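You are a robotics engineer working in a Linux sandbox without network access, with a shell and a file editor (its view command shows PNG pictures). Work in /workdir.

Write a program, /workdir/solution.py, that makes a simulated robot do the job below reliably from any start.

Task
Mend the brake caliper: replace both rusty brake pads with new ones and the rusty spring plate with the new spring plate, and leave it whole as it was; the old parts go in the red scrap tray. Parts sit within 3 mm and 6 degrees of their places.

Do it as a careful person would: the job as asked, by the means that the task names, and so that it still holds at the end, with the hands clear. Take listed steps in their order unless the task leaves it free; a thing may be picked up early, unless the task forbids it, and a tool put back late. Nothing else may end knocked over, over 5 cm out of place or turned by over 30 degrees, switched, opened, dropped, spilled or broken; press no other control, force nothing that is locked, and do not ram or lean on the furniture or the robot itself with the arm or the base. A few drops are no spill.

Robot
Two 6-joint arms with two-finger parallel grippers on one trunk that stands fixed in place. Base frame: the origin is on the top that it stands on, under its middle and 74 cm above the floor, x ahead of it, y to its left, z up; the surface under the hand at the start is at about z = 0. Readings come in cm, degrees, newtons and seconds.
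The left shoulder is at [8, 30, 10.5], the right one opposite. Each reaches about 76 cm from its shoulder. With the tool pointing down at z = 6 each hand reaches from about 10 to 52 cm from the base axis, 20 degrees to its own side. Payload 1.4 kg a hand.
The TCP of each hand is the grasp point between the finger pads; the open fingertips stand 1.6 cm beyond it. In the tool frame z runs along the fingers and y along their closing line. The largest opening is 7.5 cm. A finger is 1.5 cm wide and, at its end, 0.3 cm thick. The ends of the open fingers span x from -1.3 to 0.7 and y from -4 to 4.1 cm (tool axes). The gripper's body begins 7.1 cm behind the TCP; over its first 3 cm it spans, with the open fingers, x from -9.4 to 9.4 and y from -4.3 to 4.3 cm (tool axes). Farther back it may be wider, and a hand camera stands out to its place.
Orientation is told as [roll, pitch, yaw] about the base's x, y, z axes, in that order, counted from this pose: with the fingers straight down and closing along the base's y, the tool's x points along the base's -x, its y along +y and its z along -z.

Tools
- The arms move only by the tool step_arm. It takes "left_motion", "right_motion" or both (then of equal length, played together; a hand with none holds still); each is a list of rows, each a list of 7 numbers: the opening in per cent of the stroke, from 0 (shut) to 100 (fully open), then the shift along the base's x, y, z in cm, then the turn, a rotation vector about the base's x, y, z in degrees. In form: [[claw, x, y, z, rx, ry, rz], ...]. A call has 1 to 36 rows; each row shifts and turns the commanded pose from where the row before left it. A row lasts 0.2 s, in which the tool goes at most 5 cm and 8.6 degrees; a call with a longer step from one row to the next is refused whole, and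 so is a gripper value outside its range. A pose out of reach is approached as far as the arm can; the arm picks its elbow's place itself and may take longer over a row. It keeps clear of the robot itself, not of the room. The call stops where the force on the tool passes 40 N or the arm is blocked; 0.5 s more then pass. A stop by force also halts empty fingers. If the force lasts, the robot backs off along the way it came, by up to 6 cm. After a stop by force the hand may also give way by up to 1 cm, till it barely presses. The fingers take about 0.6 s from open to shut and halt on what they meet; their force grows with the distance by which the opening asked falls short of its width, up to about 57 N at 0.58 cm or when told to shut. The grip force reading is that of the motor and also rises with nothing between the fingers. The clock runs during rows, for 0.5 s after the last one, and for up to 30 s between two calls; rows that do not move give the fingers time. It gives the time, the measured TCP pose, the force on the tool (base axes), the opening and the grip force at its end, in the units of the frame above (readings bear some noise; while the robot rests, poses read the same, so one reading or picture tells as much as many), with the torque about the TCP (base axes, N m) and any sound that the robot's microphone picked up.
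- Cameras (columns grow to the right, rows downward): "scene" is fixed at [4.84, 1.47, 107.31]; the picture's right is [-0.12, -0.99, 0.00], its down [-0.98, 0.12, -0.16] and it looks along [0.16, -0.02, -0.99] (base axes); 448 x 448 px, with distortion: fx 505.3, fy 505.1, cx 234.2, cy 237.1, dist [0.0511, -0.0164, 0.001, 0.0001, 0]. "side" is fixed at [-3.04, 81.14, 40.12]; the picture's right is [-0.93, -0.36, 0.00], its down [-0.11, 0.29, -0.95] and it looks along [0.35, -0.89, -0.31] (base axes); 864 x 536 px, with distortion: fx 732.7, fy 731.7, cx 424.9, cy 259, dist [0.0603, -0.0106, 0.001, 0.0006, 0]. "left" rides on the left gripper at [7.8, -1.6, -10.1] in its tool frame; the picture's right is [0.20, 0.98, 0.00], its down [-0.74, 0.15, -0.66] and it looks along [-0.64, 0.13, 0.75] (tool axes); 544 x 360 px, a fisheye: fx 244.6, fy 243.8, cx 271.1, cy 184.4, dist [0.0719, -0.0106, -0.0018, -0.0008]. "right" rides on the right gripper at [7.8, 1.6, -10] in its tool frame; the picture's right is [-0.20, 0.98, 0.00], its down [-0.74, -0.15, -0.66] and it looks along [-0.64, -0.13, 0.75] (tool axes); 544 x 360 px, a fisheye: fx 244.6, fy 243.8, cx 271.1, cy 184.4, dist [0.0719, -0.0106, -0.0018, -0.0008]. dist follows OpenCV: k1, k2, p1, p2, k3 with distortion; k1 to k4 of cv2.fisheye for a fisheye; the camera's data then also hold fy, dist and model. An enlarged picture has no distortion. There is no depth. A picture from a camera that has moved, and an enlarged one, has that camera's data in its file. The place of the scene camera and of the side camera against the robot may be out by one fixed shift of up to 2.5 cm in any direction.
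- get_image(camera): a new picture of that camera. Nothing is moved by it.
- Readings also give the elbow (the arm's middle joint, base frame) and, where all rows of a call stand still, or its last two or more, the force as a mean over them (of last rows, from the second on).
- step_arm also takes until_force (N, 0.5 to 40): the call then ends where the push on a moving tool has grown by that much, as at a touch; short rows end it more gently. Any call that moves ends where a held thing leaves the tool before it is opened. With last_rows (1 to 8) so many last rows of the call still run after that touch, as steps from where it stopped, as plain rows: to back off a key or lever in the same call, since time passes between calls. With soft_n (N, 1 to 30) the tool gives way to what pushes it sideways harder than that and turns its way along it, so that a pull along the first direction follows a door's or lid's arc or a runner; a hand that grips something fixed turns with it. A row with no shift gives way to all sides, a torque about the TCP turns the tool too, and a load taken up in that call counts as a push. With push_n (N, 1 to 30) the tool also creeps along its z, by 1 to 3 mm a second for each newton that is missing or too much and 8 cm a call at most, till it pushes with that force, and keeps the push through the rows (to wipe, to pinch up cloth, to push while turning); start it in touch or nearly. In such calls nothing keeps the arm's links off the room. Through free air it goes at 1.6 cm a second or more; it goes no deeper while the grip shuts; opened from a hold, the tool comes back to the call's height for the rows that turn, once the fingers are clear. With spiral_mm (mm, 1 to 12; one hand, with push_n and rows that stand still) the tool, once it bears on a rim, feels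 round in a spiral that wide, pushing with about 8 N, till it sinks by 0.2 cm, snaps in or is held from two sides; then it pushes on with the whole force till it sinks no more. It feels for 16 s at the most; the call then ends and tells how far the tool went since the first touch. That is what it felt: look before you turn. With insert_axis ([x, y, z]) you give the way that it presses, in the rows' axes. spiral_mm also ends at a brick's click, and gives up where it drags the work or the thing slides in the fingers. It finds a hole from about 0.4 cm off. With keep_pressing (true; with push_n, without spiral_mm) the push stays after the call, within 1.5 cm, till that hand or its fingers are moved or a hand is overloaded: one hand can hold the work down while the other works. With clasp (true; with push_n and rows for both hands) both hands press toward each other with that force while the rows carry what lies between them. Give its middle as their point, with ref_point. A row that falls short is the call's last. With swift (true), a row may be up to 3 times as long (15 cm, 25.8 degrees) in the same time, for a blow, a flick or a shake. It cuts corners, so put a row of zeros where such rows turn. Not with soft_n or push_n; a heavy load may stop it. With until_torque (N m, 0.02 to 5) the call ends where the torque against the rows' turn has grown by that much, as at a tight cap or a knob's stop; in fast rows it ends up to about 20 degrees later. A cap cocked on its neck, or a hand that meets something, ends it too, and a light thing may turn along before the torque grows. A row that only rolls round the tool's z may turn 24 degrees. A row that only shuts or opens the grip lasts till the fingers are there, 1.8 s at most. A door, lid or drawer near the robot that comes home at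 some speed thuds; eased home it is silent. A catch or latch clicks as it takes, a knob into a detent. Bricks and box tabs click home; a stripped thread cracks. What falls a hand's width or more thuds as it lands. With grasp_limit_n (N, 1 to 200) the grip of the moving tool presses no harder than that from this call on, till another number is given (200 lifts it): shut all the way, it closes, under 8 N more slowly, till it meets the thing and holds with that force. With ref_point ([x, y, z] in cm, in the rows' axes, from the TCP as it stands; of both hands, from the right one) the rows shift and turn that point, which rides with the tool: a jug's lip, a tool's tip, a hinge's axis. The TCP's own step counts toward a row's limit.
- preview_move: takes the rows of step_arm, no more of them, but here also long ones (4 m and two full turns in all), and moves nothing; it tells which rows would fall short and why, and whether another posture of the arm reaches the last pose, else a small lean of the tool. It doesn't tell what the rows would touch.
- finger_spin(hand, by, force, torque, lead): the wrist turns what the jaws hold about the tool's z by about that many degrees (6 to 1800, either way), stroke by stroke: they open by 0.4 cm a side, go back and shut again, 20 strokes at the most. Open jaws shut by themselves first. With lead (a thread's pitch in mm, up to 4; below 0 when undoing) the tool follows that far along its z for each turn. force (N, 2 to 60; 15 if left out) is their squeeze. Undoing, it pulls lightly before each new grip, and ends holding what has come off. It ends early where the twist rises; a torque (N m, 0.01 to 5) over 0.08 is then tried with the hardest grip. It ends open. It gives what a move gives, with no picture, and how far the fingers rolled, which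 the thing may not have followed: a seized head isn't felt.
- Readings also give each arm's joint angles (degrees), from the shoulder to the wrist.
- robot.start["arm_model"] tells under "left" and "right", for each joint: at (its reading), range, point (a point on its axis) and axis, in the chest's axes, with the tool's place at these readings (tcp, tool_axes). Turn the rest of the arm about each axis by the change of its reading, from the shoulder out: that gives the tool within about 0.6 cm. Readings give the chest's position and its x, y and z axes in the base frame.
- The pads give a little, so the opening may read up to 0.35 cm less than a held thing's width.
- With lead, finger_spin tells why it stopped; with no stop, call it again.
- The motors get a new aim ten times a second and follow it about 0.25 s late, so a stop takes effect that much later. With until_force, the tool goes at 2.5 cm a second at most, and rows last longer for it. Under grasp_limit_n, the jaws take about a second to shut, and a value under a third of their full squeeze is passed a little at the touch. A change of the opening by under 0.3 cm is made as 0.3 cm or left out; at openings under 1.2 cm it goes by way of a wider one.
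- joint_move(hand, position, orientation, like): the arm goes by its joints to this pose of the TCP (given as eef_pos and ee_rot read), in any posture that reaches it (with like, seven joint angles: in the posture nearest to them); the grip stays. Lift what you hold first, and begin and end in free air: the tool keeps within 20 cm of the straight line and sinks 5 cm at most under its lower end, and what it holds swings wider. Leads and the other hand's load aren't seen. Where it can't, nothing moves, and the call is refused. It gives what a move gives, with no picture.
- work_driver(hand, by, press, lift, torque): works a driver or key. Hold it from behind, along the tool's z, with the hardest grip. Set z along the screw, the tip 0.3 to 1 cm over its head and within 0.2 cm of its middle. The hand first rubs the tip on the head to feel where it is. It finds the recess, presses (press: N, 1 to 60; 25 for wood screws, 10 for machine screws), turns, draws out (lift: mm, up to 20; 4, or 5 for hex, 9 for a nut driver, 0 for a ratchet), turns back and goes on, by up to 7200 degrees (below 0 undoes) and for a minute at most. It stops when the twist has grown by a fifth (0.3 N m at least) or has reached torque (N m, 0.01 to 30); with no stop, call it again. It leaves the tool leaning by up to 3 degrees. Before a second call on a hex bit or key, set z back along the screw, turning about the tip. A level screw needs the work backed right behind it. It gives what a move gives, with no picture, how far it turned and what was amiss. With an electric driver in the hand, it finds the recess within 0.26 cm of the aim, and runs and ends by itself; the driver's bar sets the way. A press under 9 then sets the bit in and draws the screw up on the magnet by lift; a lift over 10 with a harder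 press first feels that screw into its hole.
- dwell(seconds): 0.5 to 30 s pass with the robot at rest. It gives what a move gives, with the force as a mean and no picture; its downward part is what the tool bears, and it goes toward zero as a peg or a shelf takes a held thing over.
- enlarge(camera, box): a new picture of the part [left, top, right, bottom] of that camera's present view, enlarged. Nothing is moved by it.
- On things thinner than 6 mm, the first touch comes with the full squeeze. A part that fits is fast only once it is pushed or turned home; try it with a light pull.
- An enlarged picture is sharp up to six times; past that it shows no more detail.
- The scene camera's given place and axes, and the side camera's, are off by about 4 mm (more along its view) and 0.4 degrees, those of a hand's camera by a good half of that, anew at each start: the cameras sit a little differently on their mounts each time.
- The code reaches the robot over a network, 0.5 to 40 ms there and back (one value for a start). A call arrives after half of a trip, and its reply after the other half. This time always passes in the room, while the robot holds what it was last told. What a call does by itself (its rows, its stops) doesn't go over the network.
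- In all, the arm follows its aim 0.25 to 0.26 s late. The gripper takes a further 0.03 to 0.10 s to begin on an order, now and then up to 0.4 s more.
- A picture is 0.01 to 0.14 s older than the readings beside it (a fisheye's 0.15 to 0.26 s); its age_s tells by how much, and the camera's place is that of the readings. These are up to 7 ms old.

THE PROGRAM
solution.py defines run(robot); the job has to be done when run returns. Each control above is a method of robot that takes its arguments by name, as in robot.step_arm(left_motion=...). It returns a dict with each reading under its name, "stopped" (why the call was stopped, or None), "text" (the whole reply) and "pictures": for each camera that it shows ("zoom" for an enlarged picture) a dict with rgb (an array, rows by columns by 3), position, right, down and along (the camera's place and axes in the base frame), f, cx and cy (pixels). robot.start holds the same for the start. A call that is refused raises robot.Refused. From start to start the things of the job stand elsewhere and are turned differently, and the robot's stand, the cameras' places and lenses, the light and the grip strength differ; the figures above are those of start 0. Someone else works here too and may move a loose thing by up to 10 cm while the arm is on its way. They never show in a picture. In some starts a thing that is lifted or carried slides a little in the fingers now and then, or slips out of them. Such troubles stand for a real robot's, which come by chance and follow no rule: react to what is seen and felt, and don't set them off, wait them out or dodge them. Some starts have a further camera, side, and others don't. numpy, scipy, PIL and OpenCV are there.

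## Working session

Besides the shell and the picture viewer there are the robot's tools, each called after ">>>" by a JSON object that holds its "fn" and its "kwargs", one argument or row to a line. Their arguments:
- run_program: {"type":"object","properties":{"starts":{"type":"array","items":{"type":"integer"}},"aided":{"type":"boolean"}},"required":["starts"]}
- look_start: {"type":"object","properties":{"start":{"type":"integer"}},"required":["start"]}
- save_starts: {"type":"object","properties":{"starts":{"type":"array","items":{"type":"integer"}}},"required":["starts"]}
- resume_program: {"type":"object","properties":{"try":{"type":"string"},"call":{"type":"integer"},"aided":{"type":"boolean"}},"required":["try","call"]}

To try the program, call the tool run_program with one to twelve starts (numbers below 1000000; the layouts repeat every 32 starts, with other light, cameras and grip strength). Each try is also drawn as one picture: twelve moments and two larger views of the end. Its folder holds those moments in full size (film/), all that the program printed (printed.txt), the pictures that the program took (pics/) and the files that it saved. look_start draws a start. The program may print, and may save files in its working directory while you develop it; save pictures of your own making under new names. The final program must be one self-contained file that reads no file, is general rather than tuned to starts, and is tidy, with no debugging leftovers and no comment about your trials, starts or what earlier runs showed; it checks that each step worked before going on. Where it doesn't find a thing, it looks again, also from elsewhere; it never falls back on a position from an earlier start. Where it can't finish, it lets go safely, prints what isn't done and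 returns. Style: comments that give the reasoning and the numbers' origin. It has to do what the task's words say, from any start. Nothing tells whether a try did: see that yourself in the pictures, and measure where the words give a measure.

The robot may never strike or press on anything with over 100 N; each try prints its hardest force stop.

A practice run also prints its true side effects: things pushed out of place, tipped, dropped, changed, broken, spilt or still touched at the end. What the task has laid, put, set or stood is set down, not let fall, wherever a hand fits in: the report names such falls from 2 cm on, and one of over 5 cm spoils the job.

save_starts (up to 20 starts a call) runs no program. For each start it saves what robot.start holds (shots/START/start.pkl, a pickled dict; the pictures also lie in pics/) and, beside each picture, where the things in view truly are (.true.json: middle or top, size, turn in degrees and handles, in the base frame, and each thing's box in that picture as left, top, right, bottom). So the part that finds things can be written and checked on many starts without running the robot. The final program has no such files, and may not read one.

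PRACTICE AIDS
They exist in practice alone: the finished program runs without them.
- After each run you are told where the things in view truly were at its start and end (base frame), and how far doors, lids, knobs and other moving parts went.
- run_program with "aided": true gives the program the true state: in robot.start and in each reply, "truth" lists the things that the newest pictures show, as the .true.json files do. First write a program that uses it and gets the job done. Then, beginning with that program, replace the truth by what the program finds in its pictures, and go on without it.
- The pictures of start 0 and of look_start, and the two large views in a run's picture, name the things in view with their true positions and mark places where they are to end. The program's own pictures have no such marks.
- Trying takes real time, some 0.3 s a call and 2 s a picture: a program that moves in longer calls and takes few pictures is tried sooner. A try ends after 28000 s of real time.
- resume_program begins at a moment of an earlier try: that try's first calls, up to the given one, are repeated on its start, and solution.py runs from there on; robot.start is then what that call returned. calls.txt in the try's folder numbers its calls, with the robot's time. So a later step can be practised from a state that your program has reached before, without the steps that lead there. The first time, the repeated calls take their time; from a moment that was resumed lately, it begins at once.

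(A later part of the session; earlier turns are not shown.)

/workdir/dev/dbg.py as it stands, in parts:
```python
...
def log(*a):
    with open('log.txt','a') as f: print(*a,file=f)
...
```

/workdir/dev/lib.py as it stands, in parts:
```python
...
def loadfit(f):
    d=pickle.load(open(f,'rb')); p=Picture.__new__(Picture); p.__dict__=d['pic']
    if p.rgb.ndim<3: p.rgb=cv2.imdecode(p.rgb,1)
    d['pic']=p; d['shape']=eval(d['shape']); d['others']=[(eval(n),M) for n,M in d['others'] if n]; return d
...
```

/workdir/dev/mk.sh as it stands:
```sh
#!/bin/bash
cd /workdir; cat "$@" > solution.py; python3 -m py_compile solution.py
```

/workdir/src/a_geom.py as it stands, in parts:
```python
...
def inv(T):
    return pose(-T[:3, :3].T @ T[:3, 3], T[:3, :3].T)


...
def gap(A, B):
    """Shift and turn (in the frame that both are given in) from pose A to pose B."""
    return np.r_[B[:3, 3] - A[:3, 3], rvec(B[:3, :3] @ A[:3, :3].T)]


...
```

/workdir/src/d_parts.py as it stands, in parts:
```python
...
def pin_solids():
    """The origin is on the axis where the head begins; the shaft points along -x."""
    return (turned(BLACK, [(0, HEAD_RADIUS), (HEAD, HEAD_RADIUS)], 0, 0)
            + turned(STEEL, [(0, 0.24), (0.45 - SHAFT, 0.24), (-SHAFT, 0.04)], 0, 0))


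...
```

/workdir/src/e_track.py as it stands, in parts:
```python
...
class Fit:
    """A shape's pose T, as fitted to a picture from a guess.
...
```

View /workdir/dev/m.png

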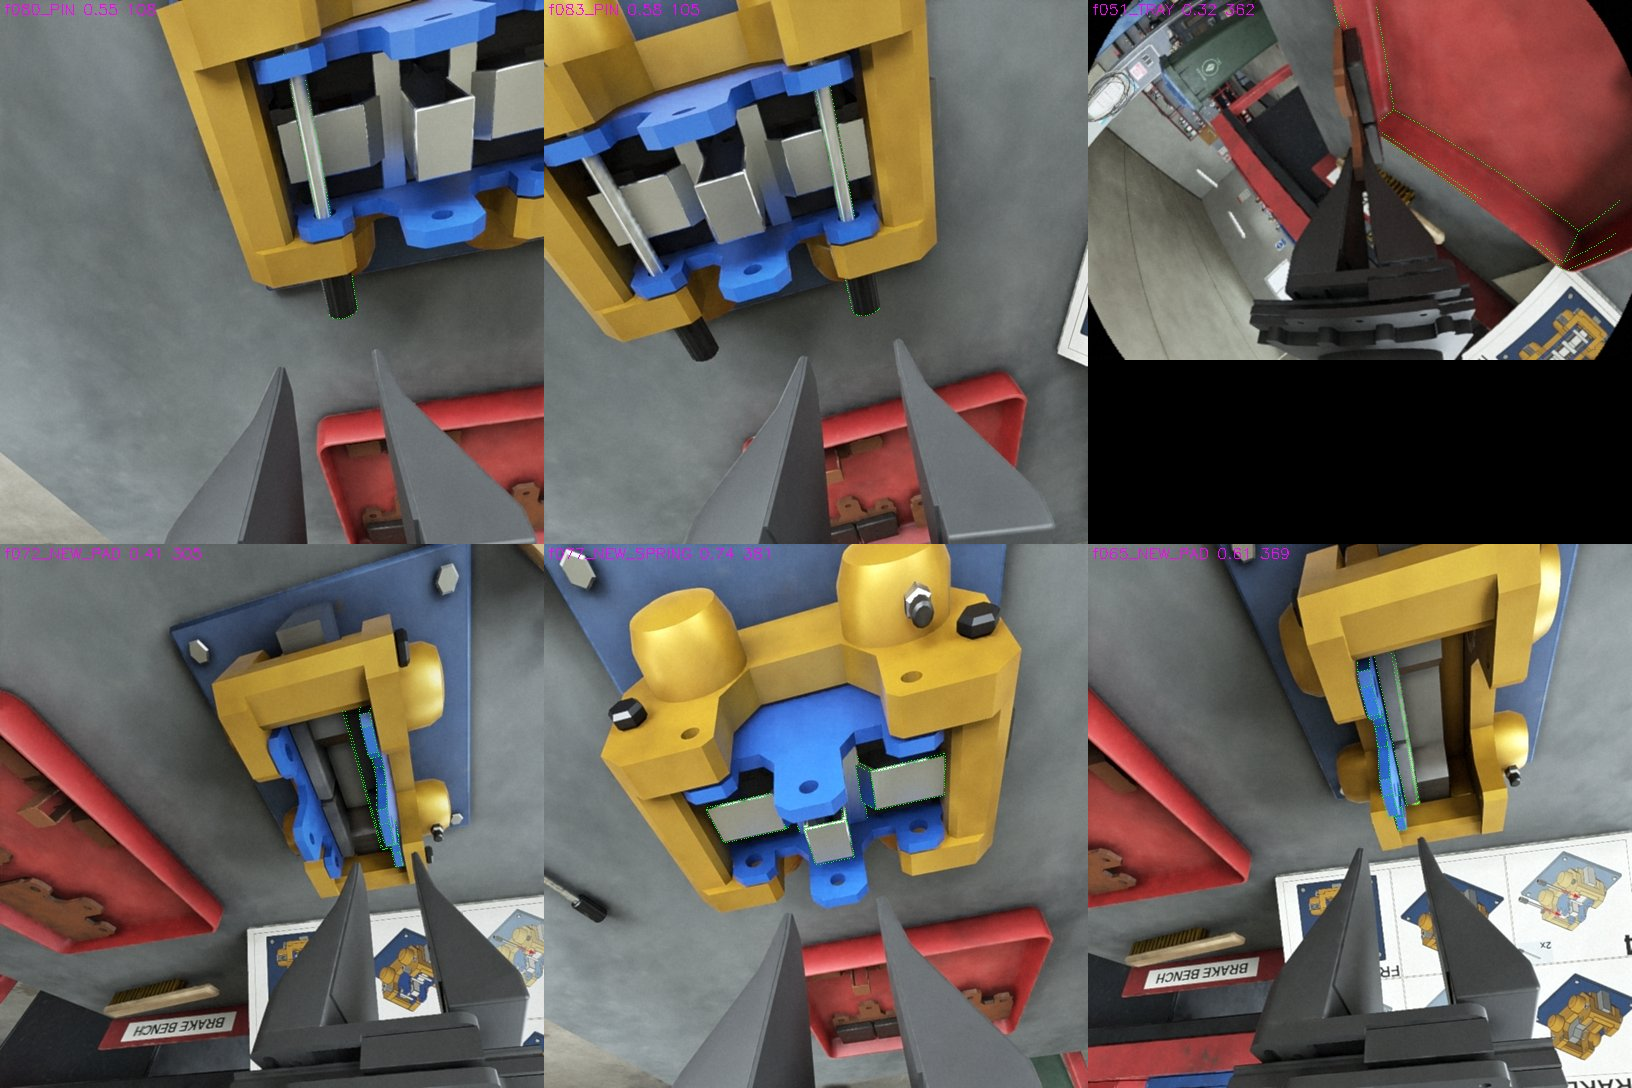

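```bash
cd /workdir && sed -i 's/turned(BLACK, \[(0, HEAD_RADIUS), (HEAD, HEAD_RADIUS)\], 0, 0)/turned(BLACK, [(0, HEAD_RADIUS), (HEAD - 0.2, HEAD_RADIUS), (HEAD, HEAD_RADIUS - 0.2)], 0, 0)/' src/d_parts.py && python3 - <<'E'
exec(open('/workdir/dev/lib.py').read())
import re
for d in glob.glob('runs/024_*'):
    for l in open(d+'/log.txt'):
        m=re.match(r'\s+(f\d+_PIN) (sight|sight_lodged) (\S+) \d+ (.*)',l)
        if m:
            x=loadfit(f'{d}/{m[1]}.pkl'); f=Fit(x['pic'],x['shape'],x['guess'],x['others'],x['slack'],x['prior'])
            print(m[2],m[3],m[4][:20],'%.2f'%f.score,gap(np.eye(4),inv(x['guess'])@f.T)[:3])
E
dev/mk.sh src/*.py dev/dbg.py
```

```text
sight 0.36 [-0.23 -0.66 -0.06   0.26 [-0.17 -0.61  0.03]
sight 0.57 [-0.39 -0.74 -0.11 - 0.61 [-0.4  -0.69  0.09]
sight 0.64 [ 0.03 -0.04 -0.     0.58 [ 0.12 -0.02  0.04]
sight_lodged 0.54 [-0.13  0.01  0.     0.55 [0.05 0.01 0.  ]
sight 0.58 [-0.02  0.   -0.1  - 0.61 [0.02 0.01 0.07]
sight 0.63 [-0.22 -0.23 -0.06 - 0.59 [-0.14 -0.19  0.03]
sight 0.66 [ 0.02 -0.05 -0.03 - 0.61 [ 0.09 -0.03  0.05]
sight_lodged 0.48 [-0.18 -0.01 -0.     0.48 [ 0. -0.  0.]
sight 0.61 [-0.34  0.   -0.06   0.67 [-0.25  0.02  0.02]
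sight 0.61 [ 0.13 -0.18  0.08 - 0.67 [ 0.1  -0.17  0.13]
sight 0.58 [ 0.02  0.2  -0.04 - 0.61 [0.08 0.21 0.08]
sight_lodged 0.55 [-0.2   0.02 -0.   - 0.57 [-0.03  0.02 -0.  ]
sight 0.65 [-0.02  0.08  0.08 - 0.73 [-0.01  0.09  0.13]
sight_lodged 0.58 [-0.14  0.   -0.     0.56 [0.04 0.   0.  ]
sight 0.62 [0.02 0.4  0.01 0.01 0.70 [0.08 0.41 0.12]
sight 0.59 [-0.11 -0.01  0.13 - 0.68 [-0.02 -0.    0.14]
sight 0.67 [-0.1   0.21 -0.04   0.71 [-0.04  0.22  0.08]
sight_lodged 0.59 [-0.15 -0.03 -0.     0.57 [ 0.03 -0.03 -0.  ]
sight 0.72 [-0.05 -0.05  0.09 - 0.75 [-0.05 -0.05  0.08]
sight_lodged 0.54 [-0.12  0.   -0.     0.56 [ 0.06  0.01 -0.  ]
```

>>> {"fn": "run_program", "kwargs": {
  "starts": [96,111,115,118,100,104,113,124,97,98,102,106]
}}

```text
start 96: the program ran to its end; ended at 599 s after 489 calls; force stops 0; side effects: none; picture: runs/025_start96/film.png
truly, at the start (base frame, cm): new blue brake pad middle [41.1, 23.5, 4.8], turned -94.0 degrees; new blue brake pad middle [41.5, 29.1, 4.8], turned 86.0 degrees; new spring plate middle [16.6, 20.4, 1.7], turned 178.0 degrees; pad pin middle [27.7, 6.1, 8.4], turned -90.0 degrees; pad pin middle [35.3, 6.1, 8.4], turned -90.0 degrees; rusty brake pad middle [31.5, 5.2, 7.2], turned -90.0 degrees; rusty brake pad middle [31.5, 8.8, 7.2], turned 90.0 degrees; rusty spring plate middle [31.5, 7.0, 8.9], turned -90.0 degrees; red scrap tray inside top [35.0, -24.5, 0.4], turned -90.0 degrees; pad holder middle [41.3, 26.3, 1.2], turned -94.0 degrees; red scrap tray middle [35.0, -24.5, 1.8], turned -90.0 degrees; leaflet middle [62.5, 17.0, 13.3], turned -86.0 degrees; caliper brush middle [62.9, -35.5, 1.9], turned -81.0 degrees; pad paste tub middle [66.0, 49.0, 2.8], turned -102.0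 degrees; caliper cleaner aerosol middle [67.0, 62.0, 10.0], turned -82.0 degrees
truly, at the end (base frame, cm): new blue brake pad middle [31.4, 8.8, 7.2], turned 90.0 degrees; new blue brake pad middle [31.6, 5.2, 7.2], turned -90.0 degrees; new spring plate middle [31.5, 7.1, 8.9], turned 90.0 degrees; pad pin middle [27.7, 6.1, 8.4], turned 0.0 degrees; pad pin middle [35.3, 6.1, 8.4], turned 1.0 degrees; rusty brake pad middle [40.0, -30.0, 1.2], turned -92.0 degrees; rusty brake pad middle [29.8, -30.3, 1.2], turned 88.0 degrees; rusty spring plate middle [29.7, -16.9, 2.1], turned -90.0 degrees; red scrap tray inside top [35.0, -24.5, 0.4], turned -90.0 degrees; red scrap tray middle [35.0, -24.5, 1.8], turned -90.0 degrees; pad holder middle [41.3, 26.3, 1.2], turned -94.0 degrees
The caliper is mended, and the old parts are in the tray.

start 111: the program ran to its end; ended at 547 s after 451 calls; force stops 0; side effects: none; picture: runs/025_start111/film.png
truly, at the start (base frame, cm): new blue brake pad middle [33.5, 27.2, 4.8], turned -84.0 degrees; new blue brake pad middle [32.8, 32.8, 4.8], turned 96.0 degrees; new spring plate middle [16.3, 19.7, 1.7], turned 169.0 degrees; pad pin middle [27.7, 6.1, 8.4], turned -90.0 degrees; pad pin middle [35.3, 6.1, 8.4], turned -90.0 degrees; rusty brake pad middle [31.5, 5.2, 7.2], turned -90.0 degrees; rusty brake pad middle [31.5, 8.8, 7.2], turned 90.0 degrees; rusty spring plate middle [31.5, 7.0, 8.9], turned -90.0 degrees; red scrap tray inside top [35.0, -24.5, 0.4], turned -90.0 degrees; pad holder middle [33.2, 30.0, 1.2], turned -84.0 degrees; red scrap tray middle [35.0, -24.5, 1.8], turned -90.0 degrees; caliper brush middle [62.9, -35.5, 1.9], turned -81.0 degrees; leaflet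 middle [59.9, 3.1, 13.3], turned -86.0 degrees; pad paste tub middle [66.0, 49.0, 2.8], turned -102.0 degrees; caliper cleaner aerosol middle [67.0, 62.0, 10.0], turned -82.0 degrees
truly, at the end (base frame, cm): new blue brake pad middle [31.6, 5.2, 7.2], turned -90.0 degrees; new blue brake pad middle [31.5, 8.8, 7.2], turned 90.0 degrees; new spring plate middle [31.5, 7.1, 8.9], turned 90.0 degrees; pad pin middle [27.7, 6.1, 8.4], turned 0.0 degrees; pad pin middle [35.3, 6.1, 8.4], turned -180.0 degrees; rusty brake pad middle [40.5, -29.9, 1.2], turned -90.0 degrees; rusty brake pad middle [29.8, -30.3, 1.2], turned 90.0 degrees; rusty spring plate middle [29.7, -17.3, 2.1], turned -90.0 degrees; red scrap tray inside top [35.0, -24.5, 0.4], turned -90.0 degrees; pad holder middle [33.2, 30.0, 1.2], turned -84.0 degrees; red scrap tray middle [35.0, -24.5, 1.8], turned -90.0 degrees
The caliper is mended, and the old parts are in the tray.

start 115: the program ran to its end; ended at 669 s after 562 calls; force stops 0; side effects: none; picture: runs/025_start115/film.png
truly, at the start (base frame, cm): new blue brake pad middle [36.2, 27.4, 4.8], turned -101.0 degrees; new blue brake pad middle [37.3, 32.8, 4.8], turned 79.0 degrees; new spring plate middle [23.4, 37.5, 1.7], turned 13.0 degrees; pad pin middle [27.7, 6.1, 8.4], turned -90.0 degrees; pad pin middle [35.3, 6.1, 8.4], turned -90.0 degrees; rusty brake pad middle [31.5, 5.2, 7.2], turned -90.0 degrees; rusty brake pad middle [31.5, 8.8, 7.2], turned 90.0 degrees; rusty spring plate middle [31.5, 7.0, 8.9], turned -90.0 degrees; red scrap tray inside top [35.0, -24.5, 0.4], turned -90.0 degrees; pad holder middle [36.7, 30.1, 1.2], turned -101.0 degrees; red scrap tray middle [35.0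, -24.5, 1.8], turned -90.0 degrees; caliper brush middle [62.9, -35.5, 1.9], turned -81.0 degrees; pad paste tub middle [66.0, 49.0, 2.8], turned -102.0 degrees; leaflet middle [61.8, 1.3, 13.3], turned -93.0 degrees; caliper cleaner aerosol middle [67.0, 62.0, 10.0], turned -82.0 degrees
truly, at the end (base frame, cm): new blue brake pad middle [31.4, 8.8, 7.2], turned 90.0 degrees; new blue brake pad middle [31.6, 5.2, 7.2], turned -90.0 degrees; new spring plate middle [31.5, 7.1, 8.9], turned -90.0 degrees; pad pin middle [27.7, 6.1, 8.4], turned 180.0 degrees; pad pin middle [35.3, 6.1, 8.4], turned -2.0 degrees; rusty brake pad middle [41.1, -29.9, 1.2], turned -88.0 degrees; rusty brake pad middle [29.8, -30.2, 1.2], turned 92.0 degrees; rusty spring plate middle [29.7, -17.4, 2.1], turned -90.0 degrees; red scrap tray inside top [35.0, -24.5, 0.4], turned -90.0 degrees; pad holder middle [36.7, 30.1, 1.2], turned -101.0 degrees; red scrap tray middle [35.0, -24.5, 1.8], turned -90.0 degrees
TROUBLE the new pad could not be turned right @g,fit_pad,take_up,fetch #350
The caliper is mended, and the old parts are in the tray.

start 118: the program ran to its end; ended at 340 s after 247 calls; force stops 0; side effects: none; picture: runs/025_start118/film.png
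truly, at the start (base frame, cm): new blue brake pad middle [35.9, 22.3, 4.8], turned -71.0 degrees; new blue brake pad middle [34.0, 27.6, 4.8], turned 109.0 degrees; new spring plate middle [21.4, 34.3, 1.7], turned -180.0 degrees; pad pin middle [27.7, 6.1, 8.4], turned -90.0 degrees; pad pin middle [35.3, 6.1, 8.4], turned -90.0 degrees; rusty brake pad middle [31.5, 5.2, 7.2], turned -90.0 degrees; rusty brake pad middle [31.5, 8.8, 7.2], turned 90.0 degrees; rusty spring plate middle [31.5, 7.0, 8.9], turned -90.0 degrees; red scrap tray inside top [35.0, -24.5, 0.4], turned -90.0 degrees; pad holder middle [35.0, 24.9, 1.2], turned -71.0 degrees; red scrap tray middle [35.0, -24.5, 1.8], turned -90.0 degrees; leaflet middle [57.7, 16.2, 13.3], turned -103.0 degrees; caliper brush middle [62.9, -35.5, 1.9], turned -81.0 degrees; caliper cleaner aerosol middle [67.0, 62.0, 10.0], turned -82.0 degrees
truly, at the end (base frame, cm): new blue brake pad middle [35.9, 22.3, 4.8], turned -71.0 degrees; new blue brake pad middle [15.5, -2.9, 4.4], turned 106.0 degrees; new spring plate middle [21.4, 34.3, 1.7], turned -180.0 degrees; pad pin middle [36.2, 42.3, 0.5], turned 103.0 degrees; pad pin middle [27.0, 51.3, 0.5], turned -35.0 degrees; rusty brake pad middle [40.1, -30.1, 1.2], turned -92.0 degrees; rusty brake pad middle [29.8, -30.1, 1.2], turned 88.0 degrees; rusty spring plate middle [29.4, -17.7, 2.1], turned -100.0 degrees; red scrap tray inside top [35.0, -24.5, 0.4], turned -90.0 degrees; red scrap tray middle [35.0, -24.5, 1.8], turned -90.0 degrees; pad holder middle [35.0, 24.9, 1.2], turned -71.0 degrees
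TROUBLE no free way was found @g,pick,go,route #242
TROUBLE a pose is out of reach @g,withdraw,rise,angles #246
Gave up: a pose is out of reach. Not done: fit a new pad, fit a new pad, fit a new spring plate, put back a pin, put back a pin.

start 100: the program ran to its end; ended at 579 s after 471 calls; force stops 0; side effects: none; picture: runs/025_start100/film.png
truly, at the start (base frame, cm): new blue brake pad middle [12.6, -15.5, 4.8], turned -23.0 degrees; new blue brake pad middle [7.5, -13.3, 4.8], turned 157.0 degrees; new spring plate middle [35.1, -8.1, 1.7], turned -115.0 degrees; pad pin middle [29.4, -25.6, 8.4], turned -45.0 degrees; pad pin middle [34.8, -20.2, 8.4], turned -45.0 degrees; rusty brake pad middle [32.8, -23.6, 7.2], turned -45.0 degrees; rusty brake pad middle [30.2, -21.0, 7.2], turned 135.0 degrees; rusty spring plate middle [31.5, -22.3, 8.9], turned -45.0 degrees; red scrap tray inside top [56.2, -42.1, 0.4], turned -45.0 degrees; pad paste tub middle [26.2, 31.8, 2.8], turned -57.0 degrees; caliper cleaner aerosol middle [17.7, 41.7, 10.0], turned -37.0 degrees; red scrap tray middle [56.2, -42.1, 1.8], turned -45.0 degrees; leaflet middle [52.6, -3.2, 13.3], turned -44.0 degrees; pad holder middle [10.1, -14.4, 1.2], turned -23.0 degrees; sleeve case middle [67.5, 46.5, 16.8], turned 140.0 degrees; sleeve case lid middle [66.5, 45.4, 22.3], turned to -0.0 degrees (shut 0.0, open 105.0)
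truly, at the end (base frame, cm): new blue brake pad middle [30.2, -21.1, 7.2], turned 135.0 degrees; new blue brake pad middle [32.7, -23.6, 7.2], turned -45.0 degrees; new spring plate middle [31.4, -22.3, 8.9], turned 135.0 degrees; pad pin middle [29.4, -25.6, 8.4], turned -135.0 degrees; pad pin middle [34.8, -20.2, 8.4], turned 45.0 degrees; rusty brake pad middle [63.9, -42.3, 1.2], turned -46.0 degrees; rusty brake pad middle [56.7, -49.8, 1.2], turned 132.0 degrees; rusty spring plate middle [47.3, -40.9, 2.1], turned -45.0 degrees; red scrap tray inside top [56.2, -42.1, 0.4], turned -45.0 degrees; caliper cleaner aerosol middle [17.7, 41.7, 10.0], turned -37.0 degrees; pad paste tub middle [26.2, 31.8, 2.8], turned -57.0 degrees; pad holder middle [10.1, -14.4, 1.2], turned -23.0 degrees
truly, parts that move: sleeve case lid turns from 0 (shut) to 105 (open) degrees: -0 at the start, -0 to -0 on the way, -0 at the end
The caliper is mended, and the old parts are in the tray.

start 104: the program ran to its end; ended at 488 s after 416 calls; force stops 0; side effects: none; picture: runs/025_start104/film.png
truly, at the start (base frame, cm): new blue brake pad middle [19.8, -8.5, 4.8], turned -58.0 degrees; new blue brake pad middle [16.8, -3.7, 4.8], turned 122.0 degrees; new spring plate middle [11.0, 10.8, 1.7], turned 75.0 degrees; pad pin middle [36.5, -25.6, 8.4], turned -45.0 degrees; pad pin middle [41.8, -20.2, 8.4], turned -45.0 degrees; rusty brake pad middle [39.8, -23.6, 7.2], turned -45.0 degrees; rusty brake pad middle [37.2, -21.0, 7.2], turned 135.0 degrees; rusty spring plate middle [38.5, -22.3, 8.9], turned -45.0 degrees; red scrap tray inside top [63.3, -42.1, 0.4], turned -45.0 degrees; pad paste tub middle [33.2, 31.8, 2.8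], turned -57.0 degrees; caliper cleaner aerosol middle [24.7, 41.7, 10.0], turned -37.0 degrees; red scrap tray middle [63.3, -42.1, 1.8], turned -45.0 degrees; leaflet middle [52.5, 4.2, 13.3], turned -46.0 degrees; pad holder middle [18.3, -6.1, 1.2], turned -58.0 degrees
truly, at the end (base frame, cm): new blue brake pad middle [39.8, -23.5, 7.2], turned -45.0 degrees; new blue brake pad middle [37.2, -21.0, 7.2], turned 135.0 degrees; new spring plate middle [38.6, -22.1, 8.9], turned -45.0 degrees; pad pin middle [36.5, -25.6, 8.4], turned 45.0 degrees; pad pin middle [41.8, -20.2, 8.4], turned -135.0 degrees; rusty brake pad middle [71.1, -41.8, 1.2], turned -44.0 degrees; rusty brake pad middle [63.9, -49.8, 1.2], turned 136.0 degrees; rusty spring plate middle [54.5, -40.7, 2.1], turned -45.0 degrees; red scrap tray inside top [63.3, -42.1, 0.4], turned -45.0 degrees; caliper cleaner aerosol middle [24.7, 41.7, 10.0], turned -37.0 degrees; pad paste tub middle [33.2, 31.8, 2.8], turned -57.0 degrees
The caliper is mended, and the old parts are in the tray.

start 113: the program ran to its end; ended at 177 s after 114 calls; force stops 0; side effects: bp pin0 is still touched; picture: runs/025_start113/film.png
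truly, at the start (base frame, cm): new blue brake pad middle [17.2, -16.5, 4.8], turned -77.0 degrees; new blue brake pad middle [15.9, -11.0, 4.8], turned 103.0 degrees; new spring plate middle [14.8, 5.1, 1.7], turned -68.0 degrees; pad pin middle [36.5, -25.6, 8.4], turned -45.0 degrees; pad pin middle [41.8, -20.2, 8.4], turned -45.0 degrees; rusty brake pad middle [39.8, -23.6, 7.2], turned -45.0 degrees; rusty brake pad middle [37.2, -21.0, 7.2], turned 135.0 degrees; rusty spring plate middle [38.5, -22.3, 8.9], turned -45.0 degrees; red scrap tray inside top [63.3, -42.1, 0.4], turned -45.0 degrees; pad paste tub middle [33.2, 31.8, 2.8], turned -57.0 degrees; caliper cleaner aerosol middle [24.7, 41.7, 10.0], turned -37.0 degrees; leaflet middle [52.9, 0.5, 13.3], turned -32.0 degrees; red scrap tray middle [63.3, -42.1, 1.8], turned -45.0 degrees; pad holder middle [16.6, -13.8, 1.2], turned -77.0 degrees; sleeve case middle [74.6, 46.5, 16.8], turned 140.0 degrees; sleeve case lid middle [73.6, 45.4, 22.3], turned to -0.0 degrees (shut 0.0, open 105.0)
truly, at the end (base frame, cm): new blue brake pad middle [17.2, -16.5, 4.8], turned -77.0 degrees; new blue brake pad middle [15.9, -11.0, 4.8], turned 103.0 degrees; new spring plate middle [14.8, 5.1, 1.7], turned -68.0 degrees; pad pin middle [17.7, -44.1, 26.1], turned -13.0 degrees; pad pin middle [41.8, -20.2, 8.4], turned -45.0 degrees; rusty brake pad middle [39.8, -23.6, 7.2], turned -45.0 degrees; rusty brake pad middle [37.2, -21.0, 7.2], turned 135.0 degrees; rusty spring plate middle [38.5, -22.3, 8.9], turned -45.0 degrees; red scrap tray inside top [63.3, -42.1, 0.4], turned -45.0 degrees; caliper cleaner aerosol middle [24.7, 41.7, 10.0], turned -37.0 degrees; pad paste tub middle [33.2,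 31.8, 2.8], turned -57.0 degrees; pad holder middle [16.6, -13.8, 1.2], turned -77.0 degrees
truly, parts that move: sleeve case lid turns from 0 (shut) to 105 (open) degrees: -0 at the start, -0 to -0 on the way, -0 at the end
TROUBLE there is no room to lay the pin down @g,remove_pin,lay_down,first #81
TROUBLE there is no room to lay the pin down @g,remove_pin,lay_down,first #92
TROUBLE there is no room to lay the pin down @g,remove_pin,lay_down,first #103
TROUBLE there is no room to lay the pin down @g,remove_pin,lay_down,first #107
TROUBLE there is no room to lay the pin down @g,remove_pin,lay_down,first #111
Gave up: there is no room to lay the pin down. Not done: take out a pin, take out a pin, scrap a rusty spring plate, scrap a rusty pad, scrap a rusty pad, fit a new pad, fit a new pad, fit a new spring plate, put back a pin, put back a pin.
TROUBLE there is no room to lay the pin down @g,stand_back,lay_down,first #113

start 124: the program ran to its end; ended at 430 s after 351 calls; force stops 0; side effects: none; picture: runs/025_start124/film.png
truly, at the start (base frame, cm): new blue brake pad middle [23.4, 29.0, 4.8], turned -97.0 degrees; new blue brake pad middle [24.1, 34.5, 4.8], turned 83.0 degrees; new spring plate middle [29.6, 46.3, 1.7], turned 1.0 degrees; pad pin middle [27.7, 6.1, 8.4], turned -90.0 degrees; pad pin middle [35.3, 6.1, 8.4], turned -90.0 degrees; rusty brake pad middle [31.5, 5.2, 7.2], turned -90.0 degrees; rusty brake pad middle [31.5, 8.8, 7.2], turned 90.0 degrees; rusty spring plate middle [31.5, 7.0, 8.9], turned -90.0 degrees; red scrap tray inside top [35.0, -24.5, 0.4], turned -90.0 degrees; red scrap tray middle [35.0, -24.5, 1.8], turned -90.0 degrees; leaflet middle [55.0, 20.2, 13.3], turned -93.0 degrees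; pad holder middle [23.8, 31.8, 1.2], turned -97.0 degrees; caliper brush middle [62.9, -35.5, 1.9], turned -81.0 degrees; pad paste tub middle [66.0, 49.0, 2.8], turned -102.0 degrees; caliper cleaner aerosol middle [67.0, 62.0, 10.0], turned -82.0 degrees
truly, at the end (base frame, cm): new blue brake pad middle [31.5, 5.3, 7.2], turned -90.0 degrees; new blue brake pad middle [31.6, 8.8, 7.2], turned 90.0 degrees; new spring plate middle [31.6, 7.0, 8.9], turned -90.0 degrees; pad pin middle [30.9, -0.9, 3.0], turned 7.0 degrees; pad pin middle [39.0, 29.8, 0.5], turned -80.0 degrees; rusty brake pad middle [40.4, -29.9, 1.2], turned -90.0 degrees; rusty brake pad middle [30.0, -30.3, 1.2], turned 90.0 degrees; rusty spring plate middle [29.6, -17.2, 2.1], turned -90.0 degrees; red scrap tray inside top [35.0, -24.5, 0.4], turned -90.0 degrees; pad holder middle [23.8, 31.7, 1.2], turned -98.0 degrees; red scrap tray middle [35.0, -24.5, 1.8], turned -90.0 degrees
TROUBLE the move was stopped: stopped in row 2 (left hand): the held thing left the tool; the commanded pose is now the measured one @bear,play,play,send #75
TROUBLE there is no room to reach the pin @fit_pin,take_up,fetch,first #313
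TROUBLE there is no room to reach the pin @fit_pin,take_up,fetch,first #323
TROUBLE there is no room to reach the pin @fit_pin,take_up,fetch,first #332
TROUBLE there is no room to reach the pin @fit_pin,take_up,fetch,first #341
TROUBLE there is no room to reach the pin @fit_pin,take_up,fetch,first #350
Gave up: there is no room to reach the pin. Not done: put back a pin, put back a pin.

start 97: the program ran to its end; ended at 565 s after 436 calls; force stops 0; side effects: none; picture: runs/025_start97/film.png
truly, at the start (base frame, cm): new blue brake pad middle [30.3, 31.2, 4.8], turned -59.0 degrees; new blue brake pad middle [27.5, 36.0, 4.8], turned 121.0 degrees; new spring plate middle [26.6, 52.0, 1.7], turned -5.0 degrees; pad pin middle [27.7, 6.1, 8.4], turned -90.0 degrees; pad pin middle [35.3, 6.1, 8.4], turned -90.0 degrees; rusty brake pad middle [31.5, 5.2, 7.2], turned -90.0 degrees; rusty brake pad middle [31.5, 8.8, 7.2], turned 90.0 degrees; rusty spring plate middle [31.5, 7.0, 8.9], turned -90.0 degrees; red scrap tray inside top [35.0, -24.5, 0.4], turned -90.0 degrees; red scrap tray middle [35.0, -24.5, 1.8], turned -90.0 degrees; pad holder middle [28.9, 33.6, 1.2], turned -59.0 degrees; leaflet middle [55.2, 16.2, 13.3], turned -77.0 degrees; caliper brush middle [62.9, -35.5, 1.9], turned -81.0 degrees; pad paste tub middle [66.0, 49.0, 2.8], turned -102.0 degrees; caliper cleaner aerosol middle [67.0, 62.0, 10.0], turned -82.0 degrees
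truly, at the end (base frame, cm): new blue brake pad middle [31.5, 5.2, 7.2], turned -90.0 degrees; new blue brake pad middle [31.5, 8.8, 7.2], turned 90.0 degrees; new spring plate middle [31.6, 7.1, 8.9], turned -90.0 degrees; pad pin middle [27.7, 6.1, 8.4], turned 0.0 degrees; pad pin middle [35.3, 6.1, 8.4], turned 180.0 degrees; rusty brake pad middle [40.5, -30.1, 1.2], turned -90.0 degrees; rusty brake pad middle [30.0, -30.5, 1.2], turned 90.0 degrees; rusty spring plate middle [29.6, -17.3, 2.1], turned -90.0 degrees; red scrap tray inside top [35.0, -24.5, 0.4], turned -90.0 degrees; pad holder middle [28.9, 33.6, 1.2], turned -59.0 degrees; red scrap tray middle [35.0, -24.5, 1.8], turned -90.0 degrees
The caliper is mended, and the old parts are in the tray.

start 98: the program ran to its end; ended at 551 s after 445 calls; force stops 0; side effects: none; picture: runs/025_start98/film.png
truly, at the start (base frame, cm): new blue brake pad middle [25.2, 21.4, 4.8], turned -74.0 degrees; new blue brake pad middle [23.7, 26.8, 4.8], turned 106.0 degrees; new spring plate middle [38.6, 42.9, 1.7], turned 122.0 degrees; pad pin middle [27.7, 6.1, 8.4], turned -90.0 degrees; pad pin middle [35.3, 6.1, 8.4], turned -90.0 degrees; rusty brake pad middle [31.5, 5.2, 7.2], turned -90.0 degrees; rusty brake pad middle [31.5, 8.8, 7.2], turned 90.0 degrees; rusty spring plate middle [31.5, 7.0, 8.9], turned -90.0 degrees; red scrap tray inside top [35.0, -24.5, 0.4], turned -90.0 degrees; red scrap tray middle [35.0, -24.5, 1.8], turned -90.0 degrees; pad holder middle [24.4, 24.1, 1.2], turned -74.0 degrees; leaflet middle [54.3, 11.8, 13.3], turned -92.0 degrees; caliper brush middle [62.9, -35.5, 1.9], turned -81.0 degrees; pad paste tub middle [66.0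, 49.0, 2.8], turned -102.0 degrees; caliper cleaner aerosol middle [67.0, 62.0, 10.0], turned -82.0 degrees
truly, at the end (base frame, cm): new blue brake pad middle [31.6, 5.2, 7.2], turned -90.0 degrees; new blue brake pad middle [31.5, 8.8, 7.2], turned 90.0 degrees; new spring plate middle [31.7, 7.0, 8.9], turned 90.0 degrees; pad pin middle [27.7, 6.1, 8.4], turned -173.0 degrees; pad pin middle [35.3, 6.1, 8.4], turned -2.0 degrees; rusty brake pad middle [40.2, -29.7, 1.2], turned -92.0 degrees; rusty brake pad middle [29.6, -30.3, 1.2], turned 88.0 degrees; rusty spring plate middle [29.5, -17.1, 2.1], turned -90.0 degrees; red scrap tray inside top [35.0, -24.5, 0.4], turned -90.0 degrees; pad holder middle [24.4, 24.2, 1.2], turned -73.0 degrees; red scrap tray middle [35.0, -24.5, 1.8], turned -90.0 degrees
The caliper is mended, and the old parts are in the tray.

start 102: the program ran to its end; ended at 585 s after 472 calls; force stops 0; side effects: none; picture: runs/025_start102/film.png
truly, at the start (base frame, cm): new blue brake pad middle [36.5, 27.3, 4.8], turned -78.0 degrees; new blue brake pad middle [35.3, 32.8, 4.8], turned 102.0 degrees; new spring plate middle [47.0, 18.8, 1.7], turned -174.0 degrees; pad pin middle [27.7, 6.1, 8.4], turned -90.0 degrees; pad pin middle [35.3, 6.1, 8.4], turned -90.0 degrees; rusty brake pad middle [31.5, 5.2, 7.2], turned -90.0 degrees; rusty brake pad middle [31.5, 8.8, 7.2], turned 90.0 degrees; rusty spring plate middle [31.5, 7.0, 8.9], turned -90.0 degrees; red scrap tray inside top [35.0, -24.5, 0.4], turned -90.0 degrees; pad holder middle [35.9, 30.0, 1.2], turned -78.0 degrees; red scrap tray middle [35.0, -24.5, 1.8], turned -90.0 degrees; caliper brush middle [62.9, -35.5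, 1.9], turned -81.0 degrees; leaflet middle [62.4, 12.4, 13.3], turned -89.0 degrees; pad paste tub middle [66.0, 49.0, 2.8], turned -102.0 degrees; caliper cleaner aerosol middle [67.0, 62.0, 10.0], turned -82.0 degrees
truly, at the end (base frame, cm): new blue brake pad middle [31.5, 8.8, 7.2], turned 90.0 degrees; new blue brake pad middle [31.5, 5.3, 7.2], turned -90.0 degrees; new spring plate middle [31.6, 7.1, 8.9], turned 90.0 degrees; pad pin middle [27.7, 6.1, 8.4], turned -179.0 degrees; pad pin middle [35.3, 6.1, 8.4], turned 0.0 degrees; rusty brake pad middle [40.3, -30.3, 1.2], turned -91.0 degrees; rusty brake pad middle [29.8, -30.3, 1.2], turned 89.0 degrees; rusty spring plate middle [29.7, -17.7, 2.1], turned -90.0 degrees; red scrap tray inside top [35.0, -24.5, 0.4], turned -90.0 degrees; pad holder middle [35.9, 30.0, 1.2], turned -78.0 degrees; red scrap tray middle [35.0, -24.5, 1.8], turned -90.0 degrees
The caliper is mended, and the old parts are in the tray.

start 106: the program ran to its end; ended at 525 s after 431 calls; force stops 0; side effects: none; picture: runs/025_start106/film.png
truly, at the start (base frame, cm): new blue brake pad middle [27.3, 19.6, 4.8], turned -87.0 degrees; new blue brake pad middle [27.1, 25.2, 4.8], turned 93.0 degrees; new spring plate middle [42.1, 47.3, 1.7], turned 105.0 degrees; pad pin middle [27.7, 6.1, 8.4], turned -90.0 degrees; pad pin middle [35.3, 6.1, 8.4], turned -90.0 degrees; rusty brake pad middle [31.5, 5.2, 7.2], turned -90.0 degrees; rusty brake pad middle [31.5, 8.8, 7.2], turned 90.0 degrees; rusty spring plate middle [31.5, 7.0, 8.9], turned -90.0 degrees; red scrap tray inside top [35.0, -24.5, 0.4], turned -90.0 degrees; red scrap tray middle [35.0, -24.5, 1.8], turned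 -90.0 degrees; pad holder middle [27.2, 22.4, 1.2], turned -87.0 degrees; leaflet middle [58.4, 15.1, 13.3], turned -89.0 degrees; caliper brush middle [62.9, -35.5, 1.9], turned -81.0 degrees; pad paste tub middle [66.0, 49.0, 2.8], turned -102.0 degrees; caliper cleaner aerosol middle [67.0, 62.0, 10.0], turned -82.0 degrees
truly, at the end (base frame, cm): new blue brake pad middle [31.5, 5.2, 7.2], turned -90.0 degrees; new blue brake pad middle [31.5, 8.8, 7.2], turned 90.0 degrees; new spring plate middle [31.6, 7.0, 8.9], turned 91.0 degrees; pad pin middle [27.7, 6.1, 8.4], turned 0.0 degrees; pad pin middle [35.3, 6.1, 8.4], turned 2.0 degrees; rusty brake pad middle [41.1, -30.0, 1.2], turned -89.0 degrees; rusty brake pad middle [29.6, -30.2, 1.2], turned 91.0 degrees; rusty spring plate middle [29.4, -17.4, 2.1], turned -90.0 degrees; red scrap tray inside top [35.0, -24.5, 0.4], turned -90.0 degrees; pad holder middle [27.2, 22.3, 1.2], turned -87.0 degrees; red scrap tray middle [35.0, -24.5, 1.8], turned -90.0 degrees
The caliper is mended, and the old parts are in the tray.
```

```bash
cd /workdir
cp solution.py dev/unaided_025.py; echo 124; sed -n '/===== remove_pin/,$p' runs/025_start124/log.txt | cut -c1-175 | head -62
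```

```text
124
===== remove_pin pin #54 261s
    go        travel T [ 5.71 -3.62 14.11] e [-0.06  0.18 -0.06] [ 0.2 -0.1 -0.1] f [6. 6. 3.] w 3.04  #55
  f023_CALIPER sight_caliper 0.40 645 [ 0.08 -0.08 -0.01 -0.1  -0.4   0.03]
    settle    glide  T [ 5.29 -3.88 11.13] e [-0.19 -0.08 -0.04] [-0.4  0.3  0.1] f [7. 4. 2.] w 3.04  #58
    settle    glide  T [ 5.59 -3.75 11.08] e [ 0.12  0.05 -0.09] [ 0.1 -0.4 -0. ] f [5. 4. 2.] w 3.04  #59
    settle    glide  T [ 5.46 -3.73 11.2 ] e [-0.02  0.07  0.03] [-0.  -0.1  0. ] f [-3. -2. -3.] w 3.04  #60
    close_on  push   T [ 5.25 -3.94 10.17] e [-0.12 -0.18 -0.01] [-0.4  0.3  0. ] f [6. 5. 1.] w 3.04  #61
    close_on  push   T [ 5.16 -3.82  9.31] e [-0.12 -0.02  0.14] [-0.2  0.2  0.2] f [5. 2. 2.] w 3.04  #62
    drive     bear   H [ 4.04 -3.89  8.51] e [ 0.04 -0.13  0.04] [-0.4 -0.1 -0. ] f [-12.  -6.  -7.] w 1.16 F 6.0 #64
    drive     bear   H [ 4.06 -3.87  8.56] e [0.02 0.03 0.04] [-0.2  0.1  0.1] f [-7. -0. -7.] w 1.16 F 8.0 #65
    drive     bear   H [ 4.04 -3.86  8.57] e [-0.02  0.02  0.01] [-0.3  0.1  0.1] f [-12.  -3.  -8.] w 1.16 F 10.0 #66
    drive     bear   H [ 3.99 -3.87  8.56] e [-0.05 -0.01 -0.01] [-0.2  0.1  0.1] f [-5.  5.  0.] w 1.16 F 12.0 #67
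    drive     bear   H [ 3.97 -3.87  8.54] e [-0.02  0.01 -0.03] [-0.2  0.1  0.2] f [-5.  3. -0.] w 1.16 F 14.0 #68
    drive     bear   H [ 4.01 -3.92  8.55] e [ 0.04 -0.04  0.01] [-0.2  0.1  0.2] f [-8.  4. -0.] w 1.16 F 16.0 #69
    drive     bear   H [ 4.62 -3.9   8.49] e [ 0.59  0.02 -0.02] [-0.1 -1.2  0.1] f [-8.  3. -2.] w 1.16 F 18.0 #70
    drive     bear   H [ 5.28 -3.9   8.46] e [ 0.64  0.   -0.03] [-0.2 -1.5  0.1] f [-21.  -6.  -7.] w 1.16 F 17.6 #71
    drive     bear   H [ 6.   -3.88  8.46] e [ 0.7   0.01 -0.  ] [-0.1 -1.7  0. ] f [-22.  -6.  -7.] w 1.16 F 17.1 #72
    drive     bear   H [ 6.95 -3.93  8.48] e [ 0.93 -0.04  0.02] [-0.  -2.1  0. ] f [-22.  -6.  -6.] w 1.16 F 16.4 #73
    drive     bear   H [ 7.84 -3.95  8.49] e [ 0.86 -0.02  0.01] [-0.1 -2.3 -0. ] f [-22.  -6.  -6.] w 1.16 F 15.2 #74
   >> heard: pop
   >> stopped in row 2 (left hand): the held thing left the tool; the commanded pose is now the measured one
TROUBLE the move was stopped: stopped in row 2 (left hand): the held thing left the tool; the commanded pose is now the measured one @bear,play,play,send #75
    drive     bear   H [13.75 -2.59  9.41] e [5.69 1.27 1.13] [  3.  -13.6  -2. ] f [-1. -0.  0.] w 0.0 F 14.1 #75
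===== withdraw #75 287s
    withdraw  glide  H [13.77 -2.51  9.46] e [0.02 0.08 0.05] [-0.  -0.1 -0. ] f [-6. -4. -3.] w 0.0  #76
    let_go    glide  T [14.94 -2.5  15.64] e [0.14 0.1  0.08] [ 0.2 -0.4 -0. ] f [-8. -6. -4.] w 1.8  #78
===== relocate pin #78 290s
    go        travel T [ 5.85 -5.53 16.82] e [-0.16  0.06 -0.09] [-0.3  0.1  0.1] f [5. 4. 3.] w 1.8  #79
  f024_PIN sight 0.06 285 [-2.54 -1.37  0.66  0.02  0.    0.07]
  f025_PIN sight_lodged 0.06 109 [-0.2   0.   -0.    0.    0.02 -0.01]
  f026_PIN sight_lodged 0.08 128 [-0.1   0.02  0.01  0.   -0.02  0.05]
  f027_PIN sight_lodged 0.10 140 [-0.04  0.    0.    0.   -0.08  0.11]
  f028_PIN sight_lodged 0.11 122 [-0.5  -0.01 -0.01  0.    0.09 -0.07]
  f029_PIN SWEEP hand [28.68 -3.7 ] 0.64 32 [35.29  2.19  0.63] yaw 57 tilt 3 2.7s
  -> [('pin', [35.3, 2.2, 0.6], 57)] [[-1.2, 0.3, -2.4], [-0.9, 0.1, -1.9]]
===== remove_pin pin #83 300s
===== remove_pin pin #83 300s
    go        travel T [ 5.72  2.92 14.12] e [-0.06  0.11  0.04] [-0.1  0.3  0.2] f [-6. -6. -4.] w 3.0  #84
  f030_CALIPER sight_caliper 0.47 538 [-0.02  0.02 -0.04  0.01 -0.19  0.01]
    settle    glide  T [ 5.49  3.31 11.03] e [ 0.01 -0.03 -0.1 ] [-0.1  0.3  0. ] f [7. 5. 1.] w 3.0  #87
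    close_on  push   T [5.32 3.39 9.98] e [-0.06 -0.1  -0.11] [-0.1  0.2 -0.1] f [5. 3. 2.] w 3.0  #88
    close_on  push   T [5.2  3.52 9.03] e [-0.08 -0.16 -0.13] [-0.1  0.1 -0.1] f [-3. -4. -2.] w 3.0  #89
    drive     bear   H [4.07 3.62 8.49] e [ 0.07 -0.14  0.02] [-0.1 -0.1 -0.1] f [-3. -1. -2.] w 1.16 F 6.0 #91
    drive     bear   H [4.12 3.62 8.51] e [0.05 0.01 0.03] [-0.1 -0.1  0.1] f [-14.  -4.  -8.] w 1.16 F 8.0 #92
    drive     bear   H [4.09 3.59 8.51] e [-0.03 -0.04 -0.  ] [-0.1 -0.1 -0. ] f [-11.   2.  -3.] w 1.16 F 10.0 #93
    drive     bear   H [4.08 3.58 8.51] e [-0.02 -0.01 -0.01] [ 0.1  0.2 -0. ] f [-8.  5.  0.] w 1.16 F 12.0 #94
    drive     bear   H [4.11 3.58 8.52] e [ 0.04 -0.    0.01] [0.1 0.2 0. ] f [-21.  -5.  -8.] w 1.16 F 14.0 #95
    drive     bear   H [4.09 3.56 8.52] e [-0.02 -0.02  0.  ] [0.2 0.2 0. ] f [-6.  7.  2.] w 1.16 F 16.0 #96
    drive     bear   H [4.17 3.54 8.53] e [ 0.08 -0.02  0.01] [0.  0.2 0.1] f [-21.  -1.  -9.] w 1.16 F 18.0 #97
    drive     bear   H [4.29 3.56 8.5 ] e [ 0.12  0.02 -0.02] [ 0.1 -0.1  0. ] f [-15.   2.  -5.] w 1.16 F 20.0 #98
    drive     bear   H [4.29 3.53 8.46] e [-0.   -0.03 -0.04] [ 0.  -0.1  0. ] f [-23.  -1.  -6.] w 1.16 F 20.8 #99
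    drive     bear   H [4.42 3.56 8.46] e [0.13 0.03 0.  ] [ 0.1 -0.2  0.1] f [-28.  -6.  -9.] w 1.16 F 22.8 #100
    drive     bear   H [5.13 3.61 8.43] e [ 0.7   0.04 -0.01] [ 0.3 -1.1 -0.2] f [-27.  -7.  -9.] w 1.16 F 23.6 #101
    drive     bear   H [5.88 3.64 8.43] e [0.73 0.03 0.01] [ 0.4 -1.8 -0.1] f [-25.  -5.  -7.] w 1.16 F 23.0 #102
    drive     bear   H [7.09 3.74 8.44] e [1.18 0.1  0.02] [ 0.4 -2.7  0. ] f [-26.  -8.  -8.] w 1.16 F 22.2 #103
   >> heard: pop
    drive     bear   H [14.4   5.11  9.87] e [7.06 1.26 1.69] [  3.1 -17.2  -3.5] f [-7. -5. -3.] w 1.16 F 20.3 #104
    remove_pi glide  H [14.72  3.79  8.58] e [0.21 0.03 0.11] [ 0.3 -0.5 -0. ] f [-3. -1. -1.] w 1.16  #105
  f031_PIN sight_held 0.45 336 [-0.12 -0.01  0.24  0.01  3.91  0.06]
===== set_down  #107 331s
    go        travel H [-22.92  11.     3.65] e [ 0.   -0.14  0.02] [-0.1 -0.3  0.3] f [0. 1. 2.] w 1.16  #108
  f032_PIN sight_held 0.36 341 [-0.11 -0.03  0.09  0.01 -0.6   0.1 ]
```

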